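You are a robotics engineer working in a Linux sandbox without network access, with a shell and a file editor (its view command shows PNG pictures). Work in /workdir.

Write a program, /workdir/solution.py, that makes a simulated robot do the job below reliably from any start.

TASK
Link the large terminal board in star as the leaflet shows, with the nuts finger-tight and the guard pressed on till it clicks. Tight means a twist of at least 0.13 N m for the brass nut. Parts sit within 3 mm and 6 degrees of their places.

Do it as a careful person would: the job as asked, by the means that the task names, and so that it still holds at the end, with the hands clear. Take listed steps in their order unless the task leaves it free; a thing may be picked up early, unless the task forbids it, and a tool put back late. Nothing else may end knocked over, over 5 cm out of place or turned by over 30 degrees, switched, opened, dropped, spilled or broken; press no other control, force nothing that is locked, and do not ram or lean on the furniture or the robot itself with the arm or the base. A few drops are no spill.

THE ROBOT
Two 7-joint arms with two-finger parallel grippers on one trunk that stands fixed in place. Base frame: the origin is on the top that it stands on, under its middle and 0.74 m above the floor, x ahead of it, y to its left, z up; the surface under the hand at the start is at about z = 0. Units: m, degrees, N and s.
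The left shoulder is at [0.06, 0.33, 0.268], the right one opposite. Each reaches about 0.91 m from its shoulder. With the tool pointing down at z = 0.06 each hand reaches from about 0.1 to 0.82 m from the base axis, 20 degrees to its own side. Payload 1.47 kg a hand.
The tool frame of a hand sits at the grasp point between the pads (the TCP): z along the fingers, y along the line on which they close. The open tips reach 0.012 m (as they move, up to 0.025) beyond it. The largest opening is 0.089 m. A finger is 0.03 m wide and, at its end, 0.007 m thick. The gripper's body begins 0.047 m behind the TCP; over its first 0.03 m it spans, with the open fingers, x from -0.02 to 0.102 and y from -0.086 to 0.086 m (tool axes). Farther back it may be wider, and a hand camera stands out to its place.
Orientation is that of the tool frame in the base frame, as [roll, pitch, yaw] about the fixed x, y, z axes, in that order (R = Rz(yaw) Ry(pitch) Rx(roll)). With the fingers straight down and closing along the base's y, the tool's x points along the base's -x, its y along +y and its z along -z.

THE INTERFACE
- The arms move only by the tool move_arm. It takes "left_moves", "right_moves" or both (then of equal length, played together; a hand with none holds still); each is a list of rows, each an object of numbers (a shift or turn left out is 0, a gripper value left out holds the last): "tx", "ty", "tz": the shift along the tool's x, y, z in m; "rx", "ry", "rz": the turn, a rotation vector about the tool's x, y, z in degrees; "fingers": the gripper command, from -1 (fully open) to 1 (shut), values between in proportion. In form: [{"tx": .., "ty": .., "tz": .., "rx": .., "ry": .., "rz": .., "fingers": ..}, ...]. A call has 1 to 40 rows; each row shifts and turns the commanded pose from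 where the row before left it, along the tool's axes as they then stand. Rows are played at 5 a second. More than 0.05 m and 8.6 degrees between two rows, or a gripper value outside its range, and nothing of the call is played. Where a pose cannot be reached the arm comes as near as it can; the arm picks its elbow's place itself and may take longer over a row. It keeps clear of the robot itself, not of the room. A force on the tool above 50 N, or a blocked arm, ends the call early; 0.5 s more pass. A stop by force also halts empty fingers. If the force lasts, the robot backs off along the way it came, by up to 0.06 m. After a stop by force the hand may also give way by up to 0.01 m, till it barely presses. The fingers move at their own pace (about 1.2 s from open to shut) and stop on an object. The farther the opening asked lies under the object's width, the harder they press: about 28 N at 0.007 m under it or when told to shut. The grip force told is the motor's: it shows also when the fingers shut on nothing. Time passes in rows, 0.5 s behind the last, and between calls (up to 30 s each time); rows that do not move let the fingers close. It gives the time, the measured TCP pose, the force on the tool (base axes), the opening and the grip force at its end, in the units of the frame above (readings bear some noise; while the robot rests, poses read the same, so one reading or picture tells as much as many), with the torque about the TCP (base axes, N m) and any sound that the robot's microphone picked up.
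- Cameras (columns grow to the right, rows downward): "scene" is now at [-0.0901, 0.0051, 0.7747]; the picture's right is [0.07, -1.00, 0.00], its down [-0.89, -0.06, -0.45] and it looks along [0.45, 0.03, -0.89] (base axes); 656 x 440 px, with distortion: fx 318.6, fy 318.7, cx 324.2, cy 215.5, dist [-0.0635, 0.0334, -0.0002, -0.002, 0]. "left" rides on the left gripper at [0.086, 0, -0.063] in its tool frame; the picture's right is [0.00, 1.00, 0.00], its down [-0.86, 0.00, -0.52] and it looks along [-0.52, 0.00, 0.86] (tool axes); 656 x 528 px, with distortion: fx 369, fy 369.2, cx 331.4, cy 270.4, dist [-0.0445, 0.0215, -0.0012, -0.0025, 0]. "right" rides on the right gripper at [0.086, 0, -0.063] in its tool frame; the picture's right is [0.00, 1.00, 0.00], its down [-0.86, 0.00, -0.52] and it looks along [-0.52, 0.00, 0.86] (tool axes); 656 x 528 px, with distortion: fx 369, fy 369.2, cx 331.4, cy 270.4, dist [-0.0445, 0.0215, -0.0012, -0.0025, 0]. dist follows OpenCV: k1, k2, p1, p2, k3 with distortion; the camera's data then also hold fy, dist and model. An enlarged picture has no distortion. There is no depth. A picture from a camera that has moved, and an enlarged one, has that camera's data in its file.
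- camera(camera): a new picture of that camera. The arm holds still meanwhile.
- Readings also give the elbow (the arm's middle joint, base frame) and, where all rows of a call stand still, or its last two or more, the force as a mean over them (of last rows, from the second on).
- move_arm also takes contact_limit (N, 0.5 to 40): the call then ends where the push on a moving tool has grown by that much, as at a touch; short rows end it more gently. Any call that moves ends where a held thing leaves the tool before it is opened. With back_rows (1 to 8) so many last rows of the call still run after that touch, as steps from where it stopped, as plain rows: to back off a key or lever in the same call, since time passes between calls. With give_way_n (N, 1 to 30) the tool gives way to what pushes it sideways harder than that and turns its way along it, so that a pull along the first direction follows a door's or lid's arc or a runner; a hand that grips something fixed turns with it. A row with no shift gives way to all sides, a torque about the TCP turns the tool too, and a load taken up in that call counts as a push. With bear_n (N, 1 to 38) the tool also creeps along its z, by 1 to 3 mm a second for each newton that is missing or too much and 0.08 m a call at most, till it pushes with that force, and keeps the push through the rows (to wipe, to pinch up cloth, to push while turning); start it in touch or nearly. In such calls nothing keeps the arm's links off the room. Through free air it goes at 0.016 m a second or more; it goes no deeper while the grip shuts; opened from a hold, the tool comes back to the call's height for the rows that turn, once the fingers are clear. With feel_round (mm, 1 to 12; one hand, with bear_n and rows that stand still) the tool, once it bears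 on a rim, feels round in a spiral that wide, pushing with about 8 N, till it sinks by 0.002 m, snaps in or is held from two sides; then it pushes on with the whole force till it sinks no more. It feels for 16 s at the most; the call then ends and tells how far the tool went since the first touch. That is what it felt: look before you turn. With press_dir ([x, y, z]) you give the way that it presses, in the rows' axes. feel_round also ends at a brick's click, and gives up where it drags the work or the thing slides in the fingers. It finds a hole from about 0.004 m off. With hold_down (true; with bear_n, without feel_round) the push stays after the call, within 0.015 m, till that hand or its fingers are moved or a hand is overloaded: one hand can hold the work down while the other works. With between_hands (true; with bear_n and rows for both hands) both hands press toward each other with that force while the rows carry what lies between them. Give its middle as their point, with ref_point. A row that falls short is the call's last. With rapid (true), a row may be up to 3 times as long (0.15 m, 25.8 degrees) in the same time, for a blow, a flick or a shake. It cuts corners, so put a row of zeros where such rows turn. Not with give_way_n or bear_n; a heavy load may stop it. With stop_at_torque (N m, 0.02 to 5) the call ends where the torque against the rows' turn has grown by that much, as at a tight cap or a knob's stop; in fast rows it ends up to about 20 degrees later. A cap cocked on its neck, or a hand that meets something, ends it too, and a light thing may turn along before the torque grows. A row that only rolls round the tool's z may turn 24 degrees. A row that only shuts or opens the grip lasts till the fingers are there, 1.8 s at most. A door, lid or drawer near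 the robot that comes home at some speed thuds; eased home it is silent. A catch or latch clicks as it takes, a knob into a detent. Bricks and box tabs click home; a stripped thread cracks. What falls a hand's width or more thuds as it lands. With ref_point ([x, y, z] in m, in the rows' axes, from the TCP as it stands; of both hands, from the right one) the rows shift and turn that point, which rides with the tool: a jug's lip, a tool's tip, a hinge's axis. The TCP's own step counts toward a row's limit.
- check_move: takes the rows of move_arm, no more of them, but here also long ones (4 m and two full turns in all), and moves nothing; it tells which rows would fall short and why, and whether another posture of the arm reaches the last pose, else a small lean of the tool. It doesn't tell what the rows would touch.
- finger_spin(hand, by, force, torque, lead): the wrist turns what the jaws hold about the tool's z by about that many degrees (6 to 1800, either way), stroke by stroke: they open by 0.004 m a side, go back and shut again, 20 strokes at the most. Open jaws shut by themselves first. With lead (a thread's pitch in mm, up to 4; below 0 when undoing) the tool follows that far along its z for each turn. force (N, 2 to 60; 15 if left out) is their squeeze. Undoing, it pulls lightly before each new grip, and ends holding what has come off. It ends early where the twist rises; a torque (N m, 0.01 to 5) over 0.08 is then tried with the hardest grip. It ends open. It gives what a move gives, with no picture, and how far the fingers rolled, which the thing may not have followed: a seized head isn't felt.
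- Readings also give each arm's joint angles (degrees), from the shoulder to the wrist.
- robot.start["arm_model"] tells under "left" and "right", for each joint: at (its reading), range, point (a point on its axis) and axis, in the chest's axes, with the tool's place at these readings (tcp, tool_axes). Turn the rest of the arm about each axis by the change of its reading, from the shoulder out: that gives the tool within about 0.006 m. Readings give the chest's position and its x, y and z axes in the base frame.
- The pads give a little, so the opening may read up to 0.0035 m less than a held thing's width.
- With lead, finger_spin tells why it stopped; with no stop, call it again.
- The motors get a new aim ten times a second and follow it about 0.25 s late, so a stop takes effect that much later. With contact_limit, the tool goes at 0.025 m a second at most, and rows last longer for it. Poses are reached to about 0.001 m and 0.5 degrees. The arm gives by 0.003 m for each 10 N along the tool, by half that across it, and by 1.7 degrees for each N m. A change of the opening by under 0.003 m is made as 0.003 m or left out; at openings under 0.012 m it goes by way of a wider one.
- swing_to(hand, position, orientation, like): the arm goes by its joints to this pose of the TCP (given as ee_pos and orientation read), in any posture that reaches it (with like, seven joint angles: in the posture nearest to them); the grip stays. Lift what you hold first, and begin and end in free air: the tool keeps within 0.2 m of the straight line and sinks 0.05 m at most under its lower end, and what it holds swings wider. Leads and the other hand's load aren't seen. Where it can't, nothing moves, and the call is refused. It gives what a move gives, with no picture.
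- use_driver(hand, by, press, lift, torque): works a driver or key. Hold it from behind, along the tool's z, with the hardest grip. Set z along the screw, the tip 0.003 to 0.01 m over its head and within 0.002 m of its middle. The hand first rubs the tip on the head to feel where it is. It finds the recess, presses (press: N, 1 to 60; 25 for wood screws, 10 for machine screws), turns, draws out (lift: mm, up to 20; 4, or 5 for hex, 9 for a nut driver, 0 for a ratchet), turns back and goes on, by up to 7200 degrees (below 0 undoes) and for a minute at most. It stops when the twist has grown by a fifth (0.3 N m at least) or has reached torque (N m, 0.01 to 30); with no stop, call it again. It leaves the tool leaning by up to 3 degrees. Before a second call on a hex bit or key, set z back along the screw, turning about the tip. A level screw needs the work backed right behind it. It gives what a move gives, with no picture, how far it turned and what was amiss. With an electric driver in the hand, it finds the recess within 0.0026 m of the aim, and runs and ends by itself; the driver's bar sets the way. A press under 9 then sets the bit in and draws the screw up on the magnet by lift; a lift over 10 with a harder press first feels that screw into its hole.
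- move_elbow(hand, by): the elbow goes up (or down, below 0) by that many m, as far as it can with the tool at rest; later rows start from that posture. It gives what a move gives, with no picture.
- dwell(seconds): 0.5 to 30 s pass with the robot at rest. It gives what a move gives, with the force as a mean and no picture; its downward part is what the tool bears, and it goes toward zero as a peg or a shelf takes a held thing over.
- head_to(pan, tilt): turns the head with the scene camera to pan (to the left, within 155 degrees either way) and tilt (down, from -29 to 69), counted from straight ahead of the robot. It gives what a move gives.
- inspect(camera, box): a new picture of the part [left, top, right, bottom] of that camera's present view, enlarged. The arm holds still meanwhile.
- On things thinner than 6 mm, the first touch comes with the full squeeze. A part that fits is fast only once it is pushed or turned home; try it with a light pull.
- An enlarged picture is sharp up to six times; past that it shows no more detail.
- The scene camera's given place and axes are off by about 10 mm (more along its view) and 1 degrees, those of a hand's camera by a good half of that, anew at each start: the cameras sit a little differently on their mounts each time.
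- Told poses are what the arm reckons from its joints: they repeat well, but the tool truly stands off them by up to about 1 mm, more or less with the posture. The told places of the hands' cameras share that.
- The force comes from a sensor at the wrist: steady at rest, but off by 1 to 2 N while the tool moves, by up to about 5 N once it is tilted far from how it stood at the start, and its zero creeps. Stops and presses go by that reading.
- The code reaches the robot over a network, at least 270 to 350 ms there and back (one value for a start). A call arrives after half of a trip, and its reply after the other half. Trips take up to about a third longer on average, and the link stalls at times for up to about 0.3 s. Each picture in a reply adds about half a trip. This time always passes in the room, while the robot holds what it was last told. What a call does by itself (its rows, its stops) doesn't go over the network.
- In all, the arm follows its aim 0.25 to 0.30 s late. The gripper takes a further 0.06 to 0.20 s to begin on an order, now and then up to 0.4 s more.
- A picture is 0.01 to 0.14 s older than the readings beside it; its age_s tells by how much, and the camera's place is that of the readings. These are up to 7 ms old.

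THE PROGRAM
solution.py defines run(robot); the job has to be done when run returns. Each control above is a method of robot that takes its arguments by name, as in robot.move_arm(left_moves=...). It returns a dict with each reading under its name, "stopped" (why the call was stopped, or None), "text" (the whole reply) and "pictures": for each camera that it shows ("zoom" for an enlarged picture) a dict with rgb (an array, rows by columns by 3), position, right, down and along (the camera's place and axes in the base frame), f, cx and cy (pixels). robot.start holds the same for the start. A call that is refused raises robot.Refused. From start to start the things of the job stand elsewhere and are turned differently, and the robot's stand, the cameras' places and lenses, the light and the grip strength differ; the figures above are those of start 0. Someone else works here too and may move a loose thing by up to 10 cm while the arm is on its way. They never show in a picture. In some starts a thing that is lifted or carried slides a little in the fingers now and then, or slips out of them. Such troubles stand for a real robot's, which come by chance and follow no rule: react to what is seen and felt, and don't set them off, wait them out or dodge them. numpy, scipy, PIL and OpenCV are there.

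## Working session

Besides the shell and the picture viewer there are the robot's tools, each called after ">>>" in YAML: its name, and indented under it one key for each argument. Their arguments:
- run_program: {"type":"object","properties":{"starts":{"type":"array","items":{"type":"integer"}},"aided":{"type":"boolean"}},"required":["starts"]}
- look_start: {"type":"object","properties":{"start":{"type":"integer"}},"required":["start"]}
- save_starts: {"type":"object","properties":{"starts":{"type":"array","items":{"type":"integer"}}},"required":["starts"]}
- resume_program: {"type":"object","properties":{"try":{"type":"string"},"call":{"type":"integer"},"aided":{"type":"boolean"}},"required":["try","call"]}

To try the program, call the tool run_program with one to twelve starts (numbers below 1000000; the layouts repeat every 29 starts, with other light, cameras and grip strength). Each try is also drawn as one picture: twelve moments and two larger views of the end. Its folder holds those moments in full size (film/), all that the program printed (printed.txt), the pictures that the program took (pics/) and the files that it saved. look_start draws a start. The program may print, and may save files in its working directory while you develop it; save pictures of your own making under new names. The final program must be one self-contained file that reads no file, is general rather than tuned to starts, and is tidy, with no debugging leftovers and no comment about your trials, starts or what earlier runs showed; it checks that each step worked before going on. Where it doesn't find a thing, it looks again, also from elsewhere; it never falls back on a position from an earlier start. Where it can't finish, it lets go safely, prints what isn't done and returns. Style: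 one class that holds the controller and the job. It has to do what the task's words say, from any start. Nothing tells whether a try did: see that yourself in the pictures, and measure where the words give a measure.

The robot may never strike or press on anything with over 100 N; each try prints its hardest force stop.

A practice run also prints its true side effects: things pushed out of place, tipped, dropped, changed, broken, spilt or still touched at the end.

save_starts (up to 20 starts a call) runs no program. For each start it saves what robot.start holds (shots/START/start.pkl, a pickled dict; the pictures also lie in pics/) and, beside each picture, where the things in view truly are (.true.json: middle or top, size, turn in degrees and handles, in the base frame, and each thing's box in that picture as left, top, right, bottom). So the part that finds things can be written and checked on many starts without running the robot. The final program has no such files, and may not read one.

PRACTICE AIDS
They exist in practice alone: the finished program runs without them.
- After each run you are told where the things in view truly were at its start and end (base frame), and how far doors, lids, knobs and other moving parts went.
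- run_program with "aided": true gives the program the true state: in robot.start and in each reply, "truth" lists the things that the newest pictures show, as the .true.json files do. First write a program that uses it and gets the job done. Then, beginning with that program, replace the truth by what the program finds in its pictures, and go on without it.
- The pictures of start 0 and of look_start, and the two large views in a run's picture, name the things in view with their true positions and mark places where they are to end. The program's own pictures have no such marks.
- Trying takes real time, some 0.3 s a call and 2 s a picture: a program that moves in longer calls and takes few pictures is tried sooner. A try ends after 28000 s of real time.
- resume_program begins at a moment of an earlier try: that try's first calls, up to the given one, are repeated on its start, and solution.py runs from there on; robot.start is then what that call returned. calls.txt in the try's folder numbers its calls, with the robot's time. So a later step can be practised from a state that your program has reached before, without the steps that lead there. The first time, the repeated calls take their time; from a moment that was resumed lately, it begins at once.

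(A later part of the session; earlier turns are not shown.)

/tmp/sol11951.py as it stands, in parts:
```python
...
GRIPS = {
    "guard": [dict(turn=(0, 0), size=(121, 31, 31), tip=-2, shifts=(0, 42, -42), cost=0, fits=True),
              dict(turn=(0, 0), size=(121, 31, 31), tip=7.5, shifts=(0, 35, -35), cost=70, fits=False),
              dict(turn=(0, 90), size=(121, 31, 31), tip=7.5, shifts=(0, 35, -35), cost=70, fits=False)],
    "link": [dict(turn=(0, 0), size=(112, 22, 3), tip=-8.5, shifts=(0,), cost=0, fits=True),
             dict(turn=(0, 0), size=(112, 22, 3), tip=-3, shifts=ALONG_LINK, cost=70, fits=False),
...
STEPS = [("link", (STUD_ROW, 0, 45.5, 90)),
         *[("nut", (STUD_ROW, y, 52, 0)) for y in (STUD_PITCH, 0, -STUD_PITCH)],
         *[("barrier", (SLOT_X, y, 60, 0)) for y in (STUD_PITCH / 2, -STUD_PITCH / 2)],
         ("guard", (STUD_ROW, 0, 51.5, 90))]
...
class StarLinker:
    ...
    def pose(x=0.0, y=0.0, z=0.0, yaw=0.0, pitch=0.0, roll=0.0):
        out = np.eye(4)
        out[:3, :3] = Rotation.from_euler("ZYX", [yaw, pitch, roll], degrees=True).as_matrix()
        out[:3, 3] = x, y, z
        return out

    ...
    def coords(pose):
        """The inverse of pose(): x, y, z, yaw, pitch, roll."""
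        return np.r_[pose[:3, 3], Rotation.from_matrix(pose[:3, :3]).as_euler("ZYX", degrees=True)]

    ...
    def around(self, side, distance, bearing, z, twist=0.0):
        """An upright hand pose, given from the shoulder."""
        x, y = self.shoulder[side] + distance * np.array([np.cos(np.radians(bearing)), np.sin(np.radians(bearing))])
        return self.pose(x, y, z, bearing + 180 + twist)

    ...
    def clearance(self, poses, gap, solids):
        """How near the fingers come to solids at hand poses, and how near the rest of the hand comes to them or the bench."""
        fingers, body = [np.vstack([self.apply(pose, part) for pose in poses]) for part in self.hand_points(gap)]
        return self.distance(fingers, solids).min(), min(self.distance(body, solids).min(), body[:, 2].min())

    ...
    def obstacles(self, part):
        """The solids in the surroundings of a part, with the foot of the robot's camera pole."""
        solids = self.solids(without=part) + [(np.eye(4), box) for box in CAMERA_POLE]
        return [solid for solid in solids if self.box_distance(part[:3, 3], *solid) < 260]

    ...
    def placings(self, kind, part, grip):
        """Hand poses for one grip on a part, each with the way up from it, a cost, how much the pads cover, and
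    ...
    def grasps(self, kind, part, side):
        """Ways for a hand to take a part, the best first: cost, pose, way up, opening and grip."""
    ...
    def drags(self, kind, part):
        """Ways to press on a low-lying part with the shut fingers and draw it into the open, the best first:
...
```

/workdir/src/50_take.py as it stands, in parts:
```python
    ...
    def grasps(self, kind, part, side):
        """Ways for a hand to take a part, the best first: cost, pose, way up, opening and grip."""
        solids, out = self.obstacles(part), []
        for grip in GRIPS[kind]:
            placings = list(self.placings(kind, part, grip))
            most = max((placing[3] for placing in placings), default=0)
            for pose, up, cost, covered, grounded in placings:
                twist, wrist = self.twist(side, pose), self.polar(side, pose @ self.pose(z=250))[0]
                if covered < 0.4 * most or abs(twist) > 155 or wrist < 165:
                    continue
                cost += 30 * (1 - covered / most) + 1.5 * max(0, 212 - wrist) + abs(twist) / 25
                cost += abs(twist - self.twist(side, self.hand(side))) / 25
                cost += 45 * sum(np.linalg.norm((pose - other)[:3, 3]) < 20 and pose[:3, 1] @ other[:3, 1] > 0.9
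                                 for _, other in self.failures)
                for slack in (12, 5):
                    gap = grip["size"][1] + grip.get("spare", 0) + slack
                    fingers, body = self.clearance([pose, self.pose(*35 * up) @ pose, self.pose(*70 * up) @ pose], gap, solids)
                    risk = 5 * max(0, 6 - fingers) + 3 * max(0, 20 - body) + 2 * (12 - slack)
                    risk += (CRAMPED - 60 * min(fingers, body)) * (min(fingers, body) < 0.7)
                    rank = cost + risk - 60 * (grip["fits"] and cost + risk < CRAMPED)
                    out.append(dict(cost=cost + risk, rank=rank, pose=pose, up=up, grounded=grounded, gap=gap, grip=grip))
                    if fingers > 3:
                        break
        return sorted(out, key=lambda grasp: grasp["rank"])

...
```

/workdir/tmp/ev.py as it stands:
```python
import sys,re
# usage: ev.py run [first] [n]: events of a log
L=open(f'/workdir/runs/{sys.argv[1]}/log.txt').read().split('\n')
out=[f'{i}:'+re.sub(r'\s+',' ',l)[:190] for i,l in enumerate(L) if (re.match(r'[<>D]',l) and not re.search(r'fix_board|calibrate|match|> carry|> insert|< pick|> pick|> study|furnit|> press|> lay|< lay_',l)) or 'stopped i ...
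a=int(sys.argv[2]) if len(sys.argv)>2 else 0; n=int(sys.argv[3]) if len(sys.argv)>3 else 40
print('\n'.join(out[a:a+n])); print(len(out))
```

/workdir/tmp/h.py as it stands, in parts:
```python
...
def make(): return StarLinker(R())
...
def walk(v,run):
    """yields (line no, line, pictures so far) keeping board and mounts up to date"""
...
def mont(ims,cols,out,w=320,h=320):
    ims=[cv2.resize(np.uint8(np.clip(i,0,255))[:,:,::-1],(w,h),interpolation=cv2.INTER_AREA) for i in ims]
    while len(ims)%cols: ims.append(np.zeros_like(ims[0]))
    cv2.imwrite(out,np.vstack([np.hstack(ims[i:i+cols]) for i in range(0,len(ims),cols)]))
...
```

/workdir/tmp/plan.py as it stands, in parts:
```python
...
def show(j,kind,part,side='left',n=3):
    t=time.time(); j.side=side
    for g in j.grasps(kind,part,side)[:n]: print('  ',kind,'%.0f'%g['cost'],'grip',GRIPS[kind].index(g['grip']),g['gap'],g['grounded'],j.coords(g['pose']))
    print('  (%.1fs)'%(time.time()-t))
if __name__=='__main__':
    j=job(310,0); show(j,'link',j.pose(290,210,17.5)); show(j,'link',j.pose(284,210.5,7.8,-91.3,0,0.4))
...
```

```bash
cd /workdir; python3 tmp/ev.py 031_start244 0 200 | cut -c1-170 | grep -v "settle\|check_hold" | head -90
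```

```text
32:> fit link [22.5 0. 45.5 90. 0. 0. ]
39:< fix_scene = None mount [ 5.2 1.6 6.8 0.6 -0.4 -0.5] leaflet [596.4 -59.5 132.1 -18. 29. 0. ] (1.8s)
60:< plan_grasp link = left cost 16 gap 34 grip 0 [288.5 160.4 34. 179.8 0. 0. ] (1.1s)
65:< plan_grasp link = left cost 15 gap 34 grip 0 [ 290.1 159.6 34. -180. 0. 0. ] (1.1s)
71:< take link = True (0.0s)
76:DROPPED link 20
77:< carry = None (0.1s)
100:< study = [314.6 -54.5 45.2 90. 0.1 45.3] err [ 0.6 -0.5 0.2] yaw 0.0 tilt 134 q [0.81, 0.8] (9.9s)
101:< plan_grasp link = left cost 193 gap 10 grip 6 [310.6 -83. 75.3 90. -15. 0. ] (6.7s)
102:< drags 0
109:< take link = True (0.0s)
112:< laying_route [ 402.4 402.8 28.5 -158.3 -9.3 -39.1] [ 371.1 418.2 6.5 -167.8 2.6 6.8] (2.0s)
141:< study = [ 371.3 415.4 1.9 -164.6 -0.1 0.6] err [ 0.3 -0.6 -0.1] yaw 0.4 tilt 180 q [0.85, 0.87] (11.2s)
142:< plan_grasp link = left cost 20 gap 34 grip 0 [ 371.3 415.4 25.8 -164.6 0. 0. ] (0.1s)
148: #143 t308 move_arm l [3] {'contact_limit': 20} [ 371.4 415.5 46.8 -164.4 0.2 0.3] F [ 0.1 0.1 -0.1] g12.0 ['stopped in row 3 (left hand): the held thing left the too
151:< take link = False (0.0s)
173:< study = [ 371. 414.9 1.9 -163.4 -0.1 0.6] err [ 0. -0.1 -0.1] yaw -0.4 tilt 180 q [0.85, 0.88] (11.2s)
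174:< plan_grasp link = left cost 65 gap 34 grip 0 [ 371. 414.9 25.8 -163.4 0. 0. ] (0.1s)
181:< take link = True (0.0s)
184: #183 t386 move_arm l [31] [330.7 -50.6 110.3 89.8 0.2 -0.2] F [0.4 0. 0. ] g12.5 ['stopped in row 31 (left hand): the held thing left the tool; the commanded pose is
185:< carry = None (0.1s)
208:< study = None q [0.54, 0.41] (11.4s)
214:< fix_scene = None mount [ 5.9 1.7 7. 0.6 -0.5 -0.5] leaflet [596.4 -59.5 132.1 -18. 29. 0. ] (2.0s)
254:< study = None q [0.53, 0.4] (11.5s)
281:< study = None q [0.47, 0.42] (11.5s)
312:< study = None q [] (11.5s)
321:< FAILED link no link is to be seen
322:> fit barrier [-25. 22.5 60. 0. 0. 0. ]
332:< plan_grasp barrier = right cost 26 gap 16 grip 0 [ 248.9 -252. 66. 179.5 -15. 0. ] (2.0s)
338:< plan_grasp barrier = right cost 16 gap 16 grip 0 [ 251. -253.3 63. 179.8 0. 0. ] (1.5s)
344:< plan_grasp barrier = right cost 15 gap 16 grip 0 [ 251.6 -253.5 63. 179.8 0. 0. ] (1.5s)
350:< take barrier = True (0.0s)
355:DROPPED barrier 7
356:< carry = None (0.1s)
379:< study = [234.6 -94.6 41.4 2.6 5.3 -89.5] err [-0.4 -0.6 1.4] yaw -87.4 tilt 90 q [0.71, 0.86] (9.8s)
380:< plan_grasp barrier = right cost 103 gap 60 grip 4 [ 234.6 -94.6 63.4 -177.5 0. 0. ] (1.0s)
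385: #397 t820 move_arm r [1] [ 236. -92.7 66.9 -177.6 -0.2 -0.7] F [-1.4 -0.7 4.4] g38.1 ['stops so far: 1, the hardest at 50 N', 'stopped in row 1 (right hand): the for
388:< take barrier = False (0.0s)
410:< study = [235.8 -86. 41.1 2.9 6.1 -90.7] err [-0.2 -1. 1.1] yaw -87.1 tilt 90 q [0.76, 0.85] (9.9s)
411:< plan_grasp barrier = right cost 114 gap 60 grip 4 [235.8 -86. 63.1 3. 0. 0. ] (1.1s)
418:< take barrier = True (0.0s)
421:< laying_route [ 434.6 -496.8 24.8 156. -6.1 0.7] [ 433. -496.3 3.3 -24. -0. 90. ] (2.8s)
450:< study = [ 429.5 -496.7 2.1 -24.8 0.4 90.7] err [-2.5 -1.7 0.1] yaw 67.2 tilt 90 q [0.91, 0.91] (9.6s)
451:< plan_grasp barrier = right cost 97 gap 52 grip 1 [ 421.2 -514.6 27.4 -114.8 52. 0. ] (0.2s)
459:< take barrier = True (0.0s)
462:< laying_route [ 254. -545.5 43.6 132.4 -38.8 -0. ] [ 236.8 -526.6 24. -138. 0. 0. ] (5.7s)
491:< study = [ 235.6 -528.2 24.1 -137.4 0.2 -0. ] err [-2.4 -1.2 0.1] yaw -0.4 tilt 0 q [0.86, 0.93] (8.2s)
492:< plan_grasp barrier = right cost 5 gap 16 grip 0 [ 235.6 -528.2 57.1 -137.4 0. 0. ] (0.3s)
499:< take barrier = True (0.0s)
504:< carry = [-25. 22.5 60. 180. 0. 0. ] (0.1s)
512:< insert = True (0.7s)
519:< press_home = True (0.0s)
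525:< seen_at barrier = [ 0.5 -0.3 1.1 0.6 -0.7 -0.4] q 0.57 (0.3s)
526:< fit = None [('barrier', [0.285, -0.028, 0.06], -90.0, 0), ('barrier', [0.245, -0.308, 0.03], -90.0, 0)] (55.7s)
527:> fit barrier [-25. -22.5 60. 0. 0. 0. ]
529:< plan_grasp barrier = right cost 24 gap 16 grip 0 [ 248.9 -308.3 66. 179.5 -15. 0. ] (1.0s)
535:< plan_grasp barrier = right cost 22 gap 16 grip 0 [ 249.4 -309.5 66. 179.7 -15. 0. ] (1.0s)
541:< take barrier = True (0.0s)
546:DROPPED barrier 8
547:< carry = None (0.1s)
570:< study = [ 278. -116.8 61.5 179.2 -0.1 -0.2] err [-1. -0.8 1.5] yaw -0.8 tilt 0 q [0.74, 0.88] (10.0s)
571:< plan_grasp barrier = right cost 5 gap 16 grip 0 [ 278. -116.8 94.5 179.2 0. 0. ] (2.9s)
578:< take barrier = True (0.0s)
583:< carry = [-25. -22.5 60. 180. 0. 0. ] (0.1s)
591:< insert = True (0.7s)
598:< press_home = True (0.0s)
604:< seen_at barrier = [ 0.9 -0.4 1. 0.8 -0.6 -0.5] q 0.58 (0.3s)
605:< fit = None [('barrier', [0.285, -0.028, 0.06], -90.0, 0), ('barrier', [0.285, -0.073, 0.06], -90.0, 0)] (16.5s)
606:> fit guard [22.5 0. 54.5 90. 0. 0. ]
608:< plan_grasp guard = right cost 3 gap 43 grip 0 [ 336.5 -359.4 38.5 -172.9 0. 0. ] (0.3s)
613:< plan_grasp guard = right cost 1 gap 43 grip 0 [ 338.3 -361. 38.5 -172.8 0. 0. ] (0.2s)
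619:< take guard = True (0.0s)
624:DROPPED guard 2
625:< carry = None (0.1s)
648:< study = [ 340.8 -417.1 16. -167. -0.3 -179.9] err [-2.2 -1.1 0. ] yaw -0.0 tilt 180 q [0.8, 0.82] (11.8s)
649:< plan_grasp guard = right cost 75 gap 43 grip 1 [ 340.8 -417.1 48.5 -167. 0. 0. ] (0.2s)
656:< take guard = True (0.0s)
659:< laying_route [ 434.6 -496.8 40. -158.7 0. 56. ] [ 443.8 -522.3 21.7 21.1 0.2 123.9] (1.6s)
688:< study = [ 436.5 -505.1 15.4 20.8 -0.1 91.4] err [-2.5 -1.1 0.4] yaw -0.2 tilt 90 q [0.87, 0.78] (11.8s)
689:< plan_grasp guard = right cost 75 gap 43 grip 2 [ 436.5 -505.1 47.9 -159.2 0. 0. ] (0.1s)
696:< take guard = True (0.0s)
699:< laying_route [ 343.2 -535.7 40. 143.6 0. 56. ] [ 327.2 -557.4 21.9 -36.1 -0.3 35.4] (2.5s)
728:< study = [ 333.5 -548.5 15.6 -35.2 -0.1 -1.8] err [-1.5 -1.5 -0.4] yaw -0.2 tilt 0 q [0.92, 0.73] (13.0s)
729:< plan_grasp guard = right cost 5 gap 43 grip 0 [ 333.5 -548.5 38.6 144.8 0. 0. ] (0.2s)
736:< take guard = True (0.0s)
741:DROPPED guard 13
742:< carry = None (0.1s)
765:< study = [ 331.8 -215.3 15.7 2.9 0.2 -89.6] err [-1.2 -1.3 0.7] yaw -0.1 tilt 90 q [0.83, 0.82] (13.3s)
766:< plan_grasp guard = right cost 77 gap 43 grip 2 [ 331.8 -215.3 48.2 -177.1 0. 0. ] (0.3s)
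773:< take guard = True (0.0s)
```

```bash
cd /workdir; python3 tmp/ev.py 031_start247 0 16 | cut -c1-170; python3 tmp/ev.py 031_start250 0 200 | cut -c1-170 | grep -v "settle\|check_hold" | sed -n 22,60p
```

```text
32:> fit link [22.5 0. 45.5 90. 0. 0. ]
39:< fix_scene = None mount [10.5 -6.9 6.2 -1.1 0.7 -0.9] leaflet [ 628.3 -123.7 132.1 -6. 29. 0. ] (1.8s)
56:< plan_grasp link = left cost 16 gap 34 grip 0 [ 339.5 109.5 34. -179.9 0. 0. ] (1.2s)
60:< settle link = [0.87, [339.7 110.3 17.5 0.1 0. 0. ]] err [-0.3 0.3 -0.5] yaw 0.1 tilt 0 (0.1s)
61:< plan_grasp link = left cost 15 gap 34 grip 0 [ 339.7 110.3 34. -179.9 0. 0. ] (1.2s)
67:< take link = True (0.0s)
72:DROPPED link 17
73:< carry = None (0.1s)
96:< study = [ 352.9 36.2 34.3 -106.4 -36.4 11. ] err [-0.1 0.2 -0.7] yaw 0.6 tilt 38 q [0.78, 0.81] (10.1s)
97:< plan_grasp link = none (1.0s)
98:< drags 0
120:< study = [353. 36.3 34.5 73.6 36.4 -10.9] err [ 0. 0.3 -0.5] yaw 0.6 tilt 38 q [0.82, 0.82] (11.3s)
121:< plan_grasp link = none (1.1s)
122:< drags 0
144:< study = [ 352.9 36.3 34.1 -106.4 -36.4 10.8] err [-0.1 0.3 -0.9] yaw 0.6 tilt 38 q [0.81, 0.82] (11.2s)
145:< plan_grasp link = none (1.1s)
112
192:< insert = True (1.6s)
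198:< seen_at link = [-0.4 -0.8 2.5 -0.1 1.9 0. ] q 0.67 (0.2s)
199:< fit = None [('link', [0.383, -0.1, 0.046], 90.0, 0)] (46.3s)
200:> fit barrier [-25. 22.5 60. 0. 0. 0. ]
206:< plan_grasp barrier = right cost 1 gap 16 grip 0 [ 295. -300.8 63. 179.4 0. 0. ] (1.5s)
212:< plan_grasp barrier = right cost 0 gap 16 grip 0 [ 295. -301.1 63. 180. 0. 0. ] (1.3s)
218:< take barrier = True (0.0s)
223:DROPPED barrier 5
224:< carry = None (0.1s)
247:< study = [ 330.5 -177.7 40.3 176.9 -0.3 -0.3] err [-0.5 1.3 0.3] yaw -0.1 tilt 0 q [0.76, 0.87] (9.1s)
248:< plan_grasp barrier = right cost 13 gap 16 grip 0 [ 322.5 -177.3 73.3 176.9 0. 0. ] (3.3s)
255:< take barrier = True (0.0s)
260:< carry = [-25. 22.5 60. 180. 0. 0. ] (0.1s)
268:< insert = True (0.7s)
275:< press_home = True (0.0s)
281:< seen_at barrier = [ 0.9 -0.2 1.2 0.3 -0.6 -0.1] q 0.28 (0.2s)
282:< fit = None [('barrier', [0.335, -0.078, 0.06], -90.0, 0), ('barrier', [0.295, -0.358, 0.03], -90.0, 0)] (16.6s)
283:> fit barrier [-25. -22.5 60. 0. 0. 0. ]
285:< plan_grasp barrier = right cost 2 gap 16 grip 0 [ 295.2 -356.9 63. 179.5 0. 0. ] (0.9s)
291:< plan_grasp barrier = right cost 0 gap 16 grip 0 [ 294.7 -357.1 63. -180. 0. 0. ] (0.9s)
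297:< take barrier = True (0.0s)
302:DROPPED barrier 10
303:< carry = None (0.1s)
326:< study = [ 300.9 -94.7 46.2 -155.3 16. 82.5] err [-0.1 1.3 0.2] yaw 63.7 tilt 83 q [0.68, 0.82] (9.2s)
327:< plan_grasp barrier = right cost 382 gap 52 grip 3 [290.4 -86.3 67.4 114.7 0. -16. ] (3.9s)
328:< drags 0
333:< take barrier = False (0.0s)
355:< study = [ 301. -94.5 46.4 -155.4 15.9 82.6] err [0. 1.5 0.4] yaw 63.6 tilt 83 q [0.72, 0.82] (9.5s)
356:< plan_grasp barrier = right cost 389 gap 52 grip 3 [290.3 -86.2 68.5 -65.4 0. 15.9] (4.0s)
357:< drags 0
363:< take barrier = False (0.0s)
385:< study = [301. -94.5 46.2 24.7 -15.3 -82.5] err [0. 1.5 0.2] yaw 63.7 tilt 83 q [0.72, 0.81] (9.5s)
386:< plan_grasp barrier = none (3.8s)
387:< drags 0
409:< study = [301.1 -94.4 46.2 24.5 -15.3 -82.6] err [0.1 1.6 0.2] yaw 63.5 tilt 83 q [0.71, 0.82] (9.8s)
410:< plan_grasp barrier = none (3.7s)
411:< drags 0
433:< study = [301. -94.6 46.4 24.5 -16. -82.6] err [-0. 1.4 0.4] yaw 63.5 tilt 83 q [0.72, 0.81] (9.4s)
434:< plan_grasp barrier = none (3.9s)
```

```bash
cd /workdir; python3 tmp/ev.py 031_start244 0 300 | cut -c1-170 | grep -v "settle\|check_hold" | sed -n 90,130p; sed -n 143,151p runs/031_start244/log.txt | cut -c1-260;  sed -n 175,185p runs/031_start244/log.txt | cut -c1-260; sed -n 380,388p runs/031_start244/log.txt | cut -c1-260
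cat > tmp/show.py <<'E'
exec(open('/workdir/tmp/h.py').read())
# show.py run:line ... : the last 4 camera pictures before each line
ims=[]
for a in sys.argv[1:]:
    run,ln=a.split(':'); v=make()
    for n,l,got in walk(v,'/workdir/runs/'+run):
        if n>=int(ln): break
    ims+=[cv2.imread(g[0])[:,:,::-1] for g in [g for g in got if g[2]=='camera'][-4:]]
mont(ims,4,'/workdir/tmp/o.png',480,386)
E
python3 tmp/show.py 031_start247:96 031_start250:326 031_start244:208
```

```text
773:< take guard = True (0.0s)
776:< laying_route [ 434.6 -496.8 39.8 155.8 0. -56. ] [ 445.4 -472.1 21.6 156. -0.1 33.6] (3.5s)
777: #771 t1541 move_arm r [17] [ 434.2 -496.5 109.4 155.8 -0.1 -56.3] F [-0.4 -0.4 0.6] g20.3 ['heard: thud', 'stops so far: 1, the hardest at 50 N', 'stopped in row 17 
791:< study = None q [] (12.1s)
796:< fix_scene = None mount [ 5.9 -0.2 7.1 0.7 -0.4 -0.4] leaflet [598.4 -60.4 132.1 -18. 29. 0. ] (2.4s)
828:< study = [ 530.2 -268.8 19. -0.4 -0. -173.6] err [-5.8 2.2 1. ] yaw 0.6 tilt 5 q [0.55, 0.56] (13.8s)
833:< plan_grasp guard = none (0.7s)
834:< drags 0
854:< study = None q [] (3.8s)
859:< fix_scene = None mount [ 6. -0.5 7.1 0.7 -0.4 -0.5] leaflet [602.3 -61.8 132.1 -15. 29. 0. ] (2.2s)
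871:< study = None q [0.43] (11.3s)
872:< FAILED guard dev: search cut short
108
< plan_grasp link =  left cost 20 gap 34 grip 0 [ 371.3  415.4   25.8 -164.6    0.     0. ] (0.1s)
  #138 t297 move_arm l [20]  [ 376.   396.5  101.4 -164.4   -0.2   -0.4] F [-0.1  0.   0. ] g88.8 
  #139 t299 move_arm l [1]  [ 371.2  415.2  100.3 -164.4    0.2    0.3] F [ 0.  -0.1  0. ] g33.9 
  #140 t302 move_arm l [3] {'contact_limit': 8} [ 371.6  415.8   43.3 -164.9   -0.1   -0.3] F [ 0.1 -0.1  0. ] g33.9 
  #141 t304 move_arm l [4] {'contact_limit': 4} [ 371.4  415.1   24.9 -164.4    0.2    0.3] F [ 0.1 -0.3  0.8] g33.9 ["stopped in row 4 (left hand): the force on the tool changed by as much as was asked; the commanded pose now lies on the row's line, as far al
  #142 t306 move_arm l [1]  [ 371.5  415.1   25.4 -164.5    0.2    0.3] F [-0.3  0.3  2.5] g22.1 
  #143 t308 move_arm l [3] {'contact_limit': 20} [ 371.4  415.5   46.8 -164.4    0.2    0.3] F [ 0.1  0.1 -0.1] g12.0 ['stopped in row 3 (left hand): the held thing left the tool; the commanded pose is now the measured one']
  #144 t310 move_arm l [1]  [ 371.4  415.4   46.6 -164.5    0.2    0.3] F [ 0.   0.2 -0.2] g33.9 
  #145 t311 move_arm l [2]  [ 370.8  415.4  100.6 -164.4    0.     0.1] F [-0.2  0.1 -0.4] g33.9 
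< plan_grasp link =  left cost 65 gap 34 grip 0 [ 371.   414.9   25.8 -163.4    0.     0. ] (0.1s)
  #175 t367 move_arm l [20]  [ 376.7  394.7  101.  -163.5   -0.2    0. ] F [0.4 0.1 0. ] g88.8 
  #176 t369 move_arm l [1]  [ 371.4  415.5  100.7 -163.5   -0.1    0.1] F [ 0.1 -0.1  0. ] g34.4 
  #177 t372 move_arm l [3] {'contact_limit': 8} [ 371.3  415.    43.2 -163.     0.1   -0.4] F [0.3 0.1 0.2] g34.4 
  #178 t374 move_arm l [4] {'contact_limit': 4} [ 371.3  414.6   24.7 -163.5    0.3    0.3] F [1.  0.  1.7] g34.4 
  #179 t376 move_arm l [1]  [ 371.1  415.3   25.4 -163.6    0.3    0.1] F [0.1 1.7 4.6] g22.1 
  #180 t378 move_arm l [3] {'contact_limit': 20} [ 370.9  414.9   45.9 -163.6    0.3    0.3] F [ 0.3  0.1 -0.6] g22.1 
< take link = True  (0.0s)
< pick = None  (22.8s)
> carry [22.5  0.  50.5 90.   0.   0. ]
  #183 t386 move_arm l [31]  [330.7 -50.6 110.3  89.8   0.2  -0.2] F [0.4 0.  0. ] g12.5 ['stopped in row 31 (left hand): the held thing left the tool; the commanded pose is now the measured one']
< study = [234.6 -94.6  41.4   2.6   5.3 -89.5] err [-0.4 -0.6  1.4] yaw -87.4 tilt 90 q [0.71, 0.86] (9.8s)
< plan_grasp barrier =  right cost 103 gap 60 grip 4 [ 234.6  -94.6   63.4 -177.5    0.     0. ] (1.0s)
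  #393 t811 move_arm r [13]  [ 232.8  -74.9  138.6 -177.8    0.2   -0. ] F [-0.5 -0.2  0.5] g88.8 
  #394 t813 move_arm r [1]  [ 234.9  -93.5  137.7 -177.3    0.3    0. ] F [-0.5 -0.2  0.5] g60.0 
  #395 t816 move_arm r [3] {'contact_limit': 8} [ 234.6  -94.7   83.8 -177.3   -0.2   -0.1] F [-0.6 -0.2  0.5] g60.0 
  #396 t818 move_arm r [4] {'contact_limit': 8} [ 234.6  -95.    63.8 -177.3   -0.2   -0.1] F [-0.5 -0.4  0.3] g60.0 
  #397 t820 move_arm r [1]  [ 236.   -92.7   66.9 -177.6   -0.2   -0.7] F [-1.4 -0.7  4.4] g38.1 ['stops so far: 1, the hardest at 50 N', 'stopped in row 1 (right hand): the force on the tool passed its limit at 50 N (the readings are from after the stop); the
  #398 t823 move_arm r [1]  [ 235.9  -92.9   67.1 -177.7   -0.2   -0.6] F [-0.5 -0.3  0.4] g60.0 ['stops so far: 1, the hardest at 50 N']
  #399 t824 move_arm r [3]  [ 233.9  -95.   137.1 -177.7    0.3   -0.3] F [-0.5 -0.1  0.4] g60.0 ['stops so far: 1, the hardest at 50 N']
```

View /workdir/tmp/o.png

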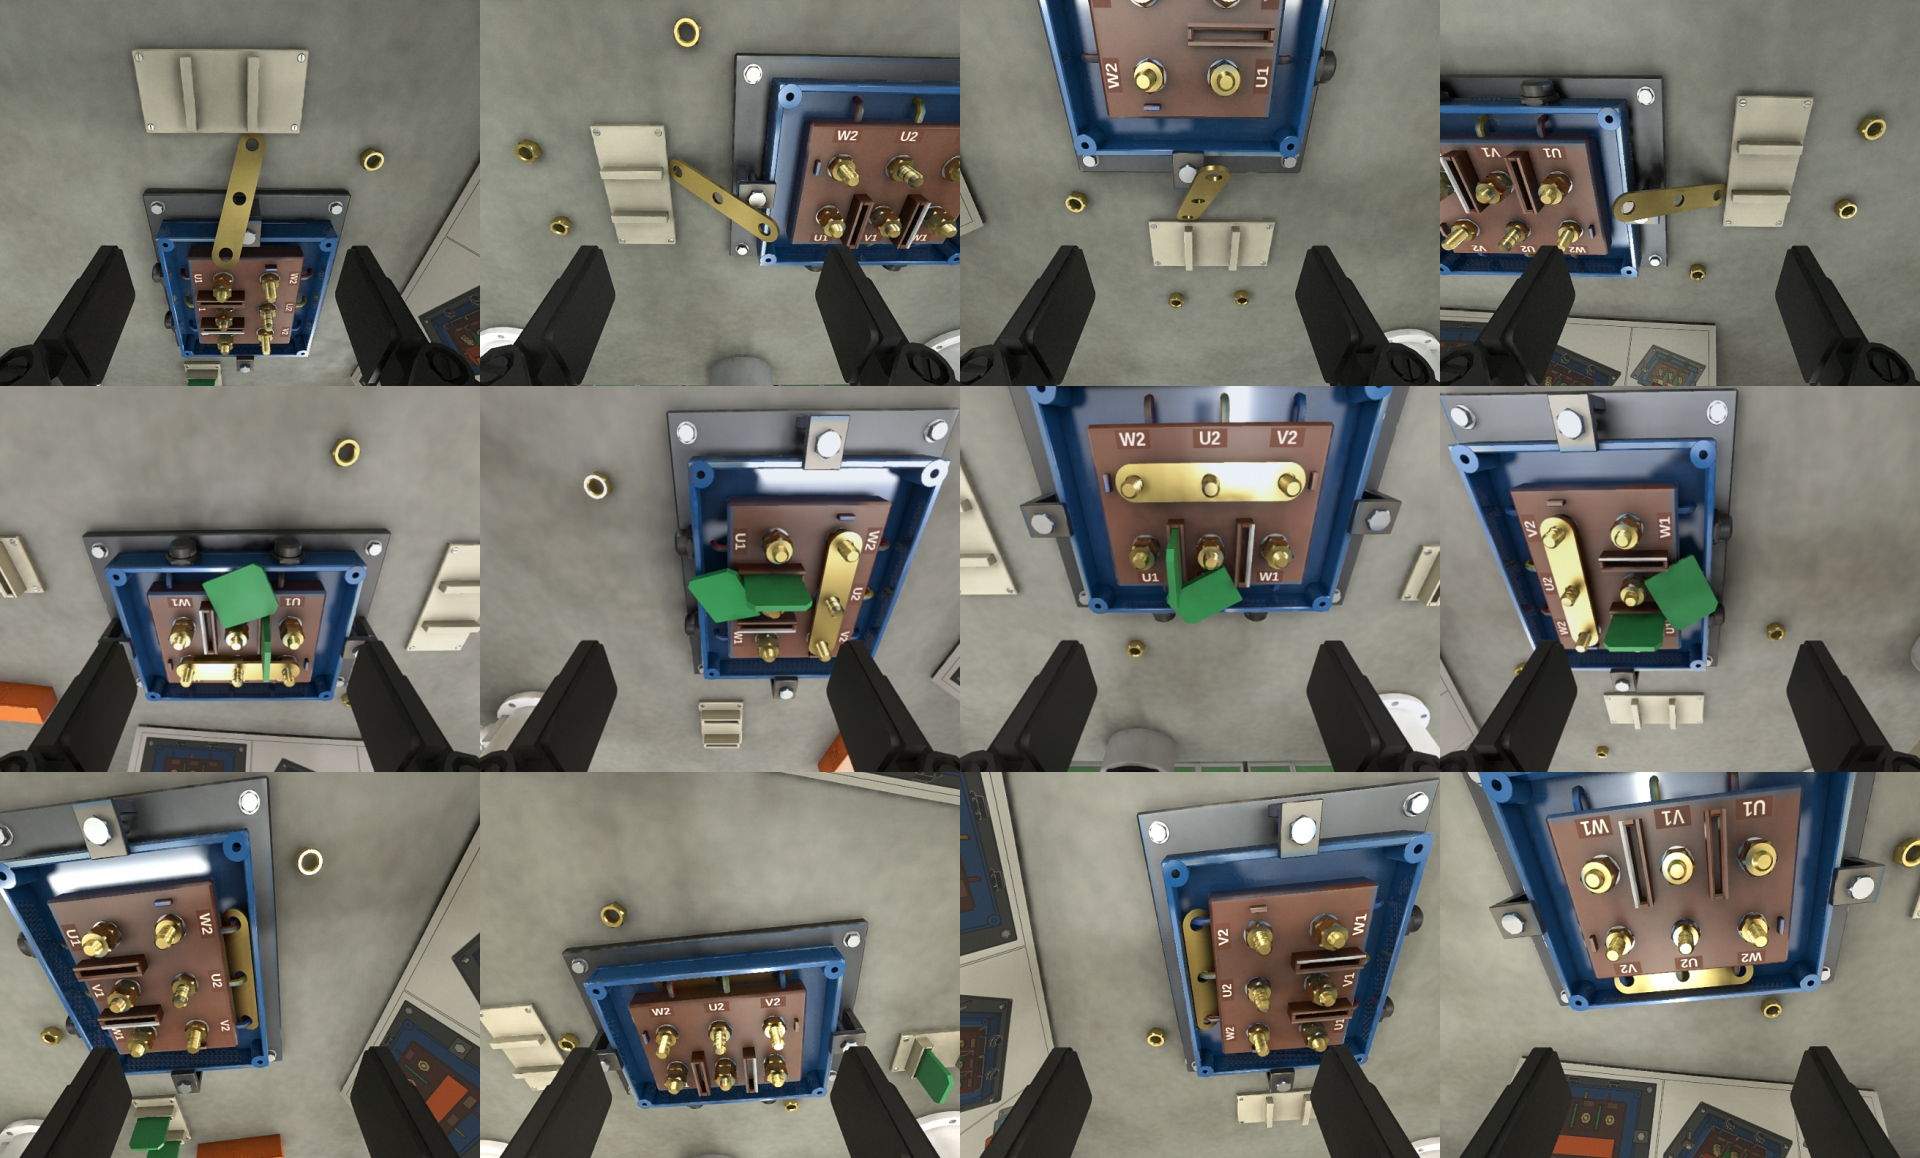

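```bash
cd /workdir; cat > tmp/d1.py <<'E'
exec(open('/workdir/tmp/h.py').read())
def job(bx,by,side):
    j=make(); j.board=j.pose(bx,by); j.side=side
    j.stands=[('link',j.pose(bx-20,by+210,17.5))]+[('barrier',j.pose(bx-65,by-y,30)) for y in (202,258)]
    j.hand=lambda s: j.around(side,400,0,150)
    return j
def show(j,kind,part,n=5):
    t=time.time(); G=j.grasps(kind,part,j.side); print(kind,len(G))
    for g in G[:n]: print('  ',kind,'%.0f'%g['cost'],'grip',GRIPS[kind].index(g['grip']),g['gap'],g['grounded'],j.coords(g['pose']),np.array(j.clearance([g['pose']],g['gap'],j.obstacles(part))))
    D=j.drags(kind,part); print('  drags',len(D),*([D[0][0],j.coords(D[0][1]),D[0][2][:2,3]] if D else []),'(%.1fs)'%(time.time()-t))
if __name__=='__main__':
    j=job(360,-100,'left'); p=j.pose(352.9,36.2,34.3,-106.4,-36.4,11); show(j,'link',p)
    for g in GRIPS['link'][:3]: print([(round(c[2]),c[3]) for c in j.placings('link',p,g)][:12])
    j=job(360,-99,'right'); j.fitted=[(k,j.pose(*p)) for k,p in STEPS[:5]]; show(j,'barrier',j.pose(300.9,-94.7,46.2,-155.3,16,82.5))
E
python3 tmp/d1.py; sed -n 96,98p runs/031_start247/log.txt | cut -c1-200; sed -n 828,834p runs/031_start244/log.txt | cut -c1-250;  python3 tmp/show.py 031_start244:828 031_start244:871
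```

```text
link 40
   link 447 grip 0 27 False [351.8  48.3  54.7  75.5  27.6 -10. ] [-3.  61.4]
   link 451 grip 0 27 False [ 351.8   48.3   54.7 -104.5  -27.6   10. ] [-3.  36.9]
   link 453 grip 1 34 False [355.9  53.5  34.5 -92.2  40.4  11.6] [-1.1  4.9]
   link 460 grip 0 34 False [351.8  48.3  54.7  75.5  27.6 -10. ] [-3.4 61.4]
   link 465 grip 0 34 False [ 351.8   48.3   54.7 -104.5  -27.6   10. ] [-3.4 36.9]
  drags 0 (0.8s)
[(18, np.int64(370)), (33, np.int64(306)), (46, np.int64(258)), (59, np.int64(90)), (70, np.int64(64)), (18, np.int64(370)), (33, np.int64(306)), (46, np.int64(258)), (59, np.int64(90)), (70, np.int64(64))]
[(79, np.int64(270)), (86, np.int64(266)), (86, np.int64(270)), (90, np.int64(214)), (90, np.int64(268)), (94, np.int64(50)), (108, np.int64(138)), (124, np.int64(18)), (94, np.int64(260)), (101, np.int64(256)), (101, np.int64(256)), (105, np.int64(146))]
[]
barrier 128
   barrier 379 grip 1 45 False [285.1 -77.3  70.9 -78.8 -39.1  20.8] [-1.2 25.1]
   barrier 381 grip 3 52 False [290.4 -86.3  67.3 -65.3   0.   16. ] [-1.3 38.2]
   barrier 385 grip 3 52 False [290.4 -86.3  67.3 114.7   0.  -16. ] [-1.3 38.3]
   barrier 385 grip 1 45 False [285.1 -77.3  70.9 101.2  39.1 -20.8] [-1.2 50.8]
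   barrier 390 grip 3 52 True [290.1 -86.4  68.3 -65.3   0.   16. ] [-1.4 39.1]
  drags 0 (2.0s)
  #92 inspect {'camera': 'left', 'box': [161, 141, 488, 404]}
< study = [ 352.9   36.2   34.3 -106.4  -36.4   11. ] err [-0.1  0.2 -0.7] yaw 0.6 tilt 38 q [0.78, 0.81] (10.1s)
< plan_grasp link =  none (1.0s)
  #824 check: no left hand would fall short: row 4, 5, 6 (row 4: the arm is stretched; short by 0.005 m and 1.0 degrees; no clear posture reaches the last pose from he
< study = [ 530.2 -268.8   19.    -0.4   -0.  -173.6] err [-5.8  2.2  1. ] yaw 0.6 tilt 5 q [0.55, 0.56] (13.8s)
  #825 check: no left hand would fall short: row 3, 4, 5, 6 (row 3: the arm is stretched; short by 0.064 m and 18.0 degrees; no clear posture reaches the last pose fro
  #826 check: no left hand would fall short: row 5, 6, 7, 8 (row 5: the arm is stretched; short by 0.065 m and 16.0 degrees; no clear posture reaches the last pose fro
  #827 check: no left hand would fall short: row 3, 4, 5, 6 (row 3: the arm is stretched; short by 0.152 m and 44.0 degrees; no clear posture reaches the last pose fro
  #828 check: no left hand would fall short: row 4, 5, 6, 7, 8 (row 4: the arm is stretched; short by 0.004 m and 1.0 degrees; no clear posture reaches the last pose f
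< plan_grasp guard =  none (0.7s)
```

View /workdir/tmp/o.png

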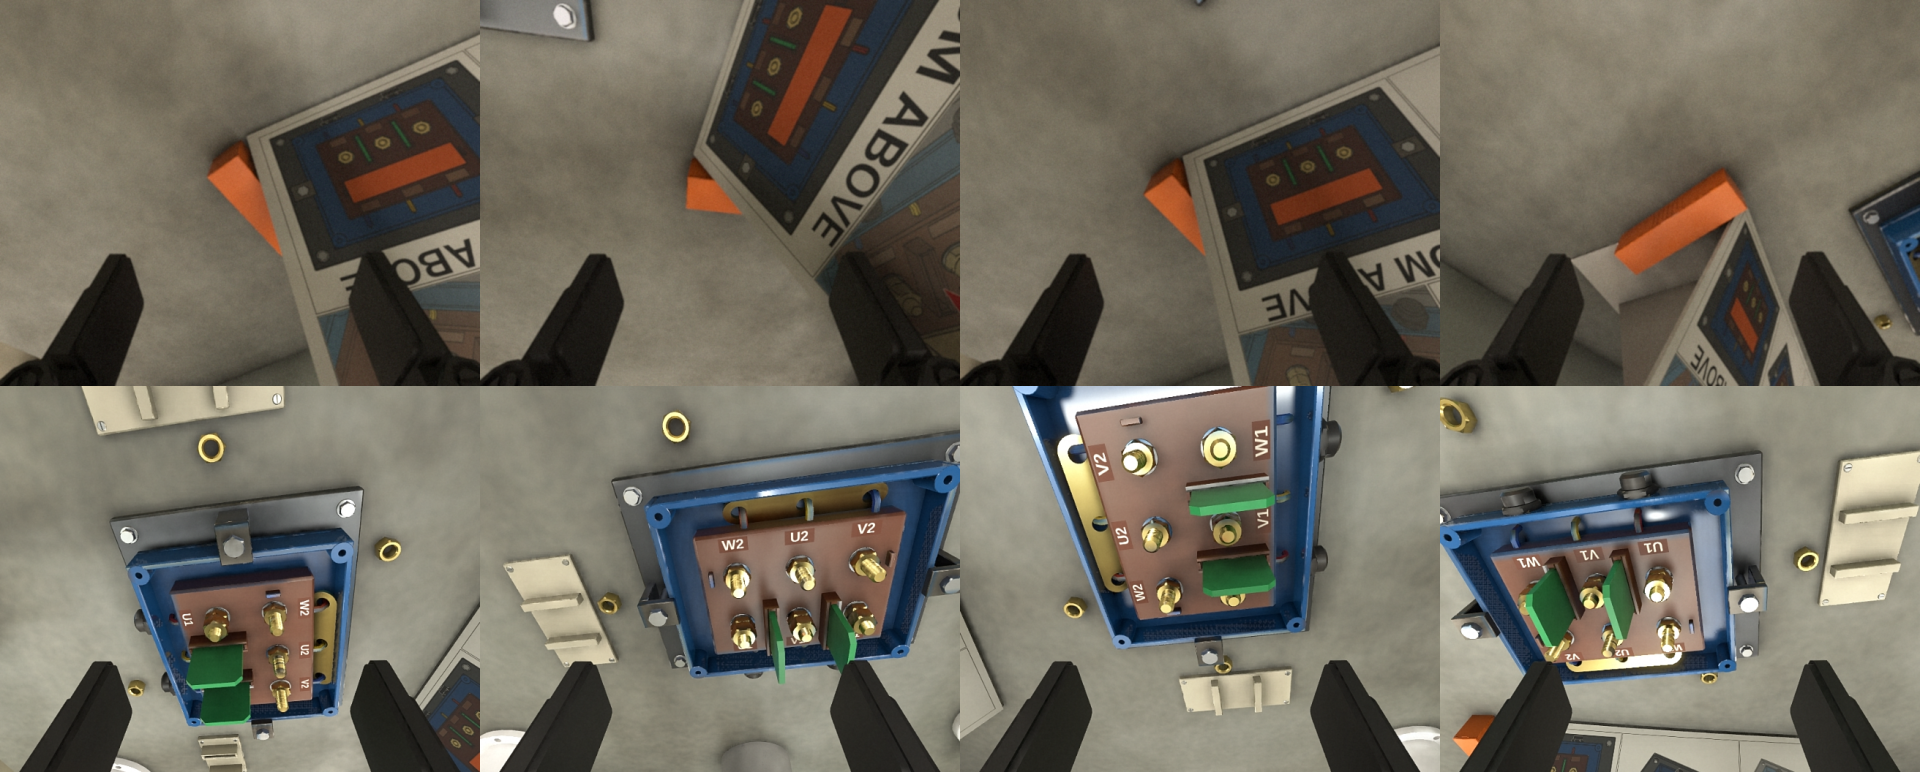

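```bash
cd /workdir; sed -n 777,835p runs/031_start244/log.txt | cut -c1-230
```

```text
< laying_route [ 434.6 -496.8   39.8  155.8    0.   -56. ] [ 445.4 -472.1   21.6  156.    -0.1   33.6] (3.5s)
  #771 t1541 move_arm r [17]  [ 434.2 -496.5  109.4  155.8   -0.1  -56.3] F [-0.4 -0.4  0.6] g20.3 ['heard: thud', 'stops so far: 1, the hardest at 50 N', 'stopped in row 17 (right hand): the held thing left the tool; the commande
  #772 t1543 move_arm r [1]  [ 434.2 -496.2  109.4  155.8    0.   -56.3] F [-0.4 -0.3  0.6] g24.3 ['stops so far: 1, the hardest at 50 N']
  #773 t1546 move_arm r [10]  [ 407.8 -554.   134.   155.8    0.   -56.3] F [-0.4 -0.4  0.5] g24.3 ['stops so far: 1, the hardest at 50 N']
< lay_down = None [] (3.6s)
> pick guard [22.5  0.  54.5 90.   0.   0. ]
> study guard [ 445.1 -471.7   91.4]
  #775 t1553 move_arm r [27]  [ 433.  -444.5  150.1  -65.4   -0.2   -0.1] F [-0.5 -0.3  0.6] g88.8 ['stops so far: 1, the hardest at 50 N']
  #776 camera {'camera': 'right'}
  #778 t1557 move_arm r [14]  [ 472.  -459.3  150.2 -154.9   -0.1   -0.4] F [-0.5 -0.3  0.6] g88.8 ['stops so far: 1, the hardest at 50 N']
  #779 camera {'camera': 'right'}
  #781 t1562 move_arm r [14]  [ 458.9 -498.4  149.9  114.6    0.2   -0. ] F [-0.5 -0.5  0.5] g88.8 ['stops so far: 1, the hardest at 50 N']
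  #782 camera {'camera': 'right'}
  #784 t1567 move_arm r [14]  [ 417.  -484.8  149.9   24.9    0.     0.1] F [-0.4 -0.3  0.4] g88.8 ['stops so far: 1, the hardest at 50 N']
  #785 camera {'camera': 'right'}
< study = None  q [] (12.1s)
  #786 t1584 move_arm r [19]  [ 126.8 -601.8  359.1  104.    -0.3   -0.2] F [-0.6 -0.3  0.7] g88.8 ['stops so far: 1, the hardest at 50 N']
  #787 t1593 swing_to r []  [ 159.1 -727.9  359.6  104.    -0.2    0.1] F [-0.5 -0.2  0.6] g88.8 ['stops so far: 1, the hardest at 50 N']
  #788 camera {'camera': 'scene'}
  #789 inspect {'camera': 'scene', 'box': [246, 173, 367, 254]}
< fix_scene = None mount [ 5.9 -0.2  7.1  0.7 -0.4 -0.4] leaflet [598.4 -60.4 132.1 -18.   29.    0. ] (2.4s)
> study guard [ 506.  -276.8   15.5]
  #790 t1601 swing_to r []  [ 127.  -602.1  359.6  103.8    0.     0. ] F [-0.5 -0.2  0.6] g88.8 ['stops so far: 1, the hardest at 50 N']
  #791 t1605 move_arm r [19]  [ 312.7 -210.3  360.5 -155.    -0.2    0. ] F [-0.7 -0.2  0.7] g88.8 ['stops so far: 1, the hardest at 50 N']
  #793 t1611 move_arm r [22]  [ 489.  -300.4  150.1   52.     0.1    0.1] F [-0.4 -0.3  0.6] g88.8 ['stops so far: 1, the hardest at 50 N']
  #794 camera {'camera': 'right'}
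  #796 t1622 move_arm r [40]  [ 480.8 -259.1  339.9  -38.1   -0.3    0.3] F [-0.6 -0.3  0.5] g88.8 ['stops so far: 1, the hardest at 50 N']
  #797 t1624 move_arm r [6]  [ 481.6 -257.9  149.6  -38.2   -0.2    0.2] F [-0.5 -0.3  0.7] g88.8 ['stops so far: 1, the hardest at 50 N']
  #798 camera {'camera': 'right'}
  #800 t1630 move_arm r [18]  [ 502.5 -246.8  150.2  -83.2   -0.2    0. ] F [-1.4  0.   2.5] g88.8 ['stops so far: 1, the hardest at 50 N']
  #801 camera {'camera': 'right'}
  #803 t1644 move_arm r [18]  [ 486.3 -234.8  149.   -37.5    0.1    0.3] F [-0.4 -0.2  0.8] g88.8 ['stops so far: 1, the hardest at 50 N']
  #804 camera {'camera': 'right'}
  #805 inspect {'camera': 'right', 'box': [177, 175, 492, 428]}
  #807 t1655 move_arm r [40]  [ 496.  -313.   340.    52.6    0.3    0. ] F [-0.6 -0.3  0.7] g88.8 ['stops so far: 1, the hardest at 50 N']
  #808 t1658 move_arm r [6]  [ 495.4 -313.7  150.1   52.7    0.3    0.1] F [-0.4 -0.3  0.6] g88.8 ['stops so far: 1, the hardest at 50 N']
  #809 camera {'camera': 'right'}
  #810 inspect {'camera': 'right', 'box': [176, 178, 489, 430]}
  #811 t1664 move_arm r [20]  [ 126.4 -600.5  358.7  104.1    0.    -0.1] F [-0.4 -0.2  0.4] g88.8 ['stops so far: 1, the hardest at 50 N']
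  #812 t1669 swing_to r []  [ 159.2 -728.1  359.7  104.1   -0.1   -0.1] F [-0.4 -0.3  0.7] g88.8 ['stops so far: 1, the hardest at 50 N']
  #813 t1673 swing_to l []  [ 128.2  601.5  360.2 -104.1   -0.1    0.2] F [ 0.2  0.8 -0.4] g88.8 ['stops so far: 1, the hardest at 50 N']
  #814 t1678 move_arm l [19]  [313.7 211.3 358.1 154.9  -0.3  -0.2] F [ 0.3  0.8 -0.3] g88.8 ['stops so far: 1, the hardest at 50 N']
  #815 check: no left hand would fall short: row 3, 4 (row 3: the arm is stretched; short by 0.014 m and 4.0 degrees; no clear posture reaches the last pose from here;
  #816 check: no left hand would fall short: row 5, 6 (row 5: the arm is stretched; short by 0.015 m and 4.0 degrees; no clear posture reaches the last pose from here;
  #817 check: no left hand would fall short: row 3, 4 (row 3: the arm is stretched; short by 0.088 m and 28.0 degrees; no clear posture reaches the last pose from here
  #818 check: no left hand would fall short: row 5, 6 (row 5: the arm is stretched; short by 0.103 m and 29.0 degrees; no clear posture reaches the last pose from here
  #819 check: no left hand would fall short: row 3, 4 (row 3: the arm is stretched; short by 0.173 m and 22.0 degrees; no clear posture reaches the last pose from here
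  #820 check: no left hand would fall short: row 4, 5, 6 (row 4: the arm is stretched; short by 0.038 m and 4.0 degrees; no clear posture reaches the last pose from he
  #821 check: no left hand would fall short: row 3, 4 (row 3: the arm is stretched; short by 0.063 m and 12.0 degrees; no clear posture reaches the last pose from here
  #822 check: no left hand would fall short: row 5, 6 (row 5: the arm is stretched; short by 0.072 m and 12.0 degrees; no clear posture reaches the last pose from here
  #823 check: no left hand would fall short: row 3, 4 (row 3: the arm is stretched; short by 0.13 m and 28.0 degrees; no clear posture reaches the last pose from here;
  #824 check: no left hand would fall short: row 4, 5, 6 (row 4: the arm is stretched; short by 0.005 m and 1.0 degrees; no clear posture reaches the last pose from he
< study = [ 530.2 -268.8   19.    -0.4   -0.  -173.6] err [-5.8  2.2  1. ] yaw 0.6 tilt 5 q [0.55, 0.56] (13.8s)
  #825 check: no left hand would fall short: row 3, 4, 5, 6 (row 3: the arm is stretched; short by 0.064 m and 18.0 degrees; no clear posture reaches the last pose fro
  #826 check: no left hand would fall short: row 5, 6, 7, 8 (row 5: the arm is stretched; short by 0.065 m and 16.0 degrees; no clear posture reaches the last pose fro
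  #827 check: no left hand would fall short: row 3, 4, 5, 6 (row 3: the arm is stretched; short by 0.152 m and 44.0 degrees; no clear posture reaches the last pose fro
  #828 check: no left hand would fall short: row 4, 5, 6, 7, 8 (row 4: the arm is stretched; short by 0.004 m and 1.0 degrees; no clear posture reaches the last pose f
< plan_grasp guard =  none (0.7s)
< drags 0
```

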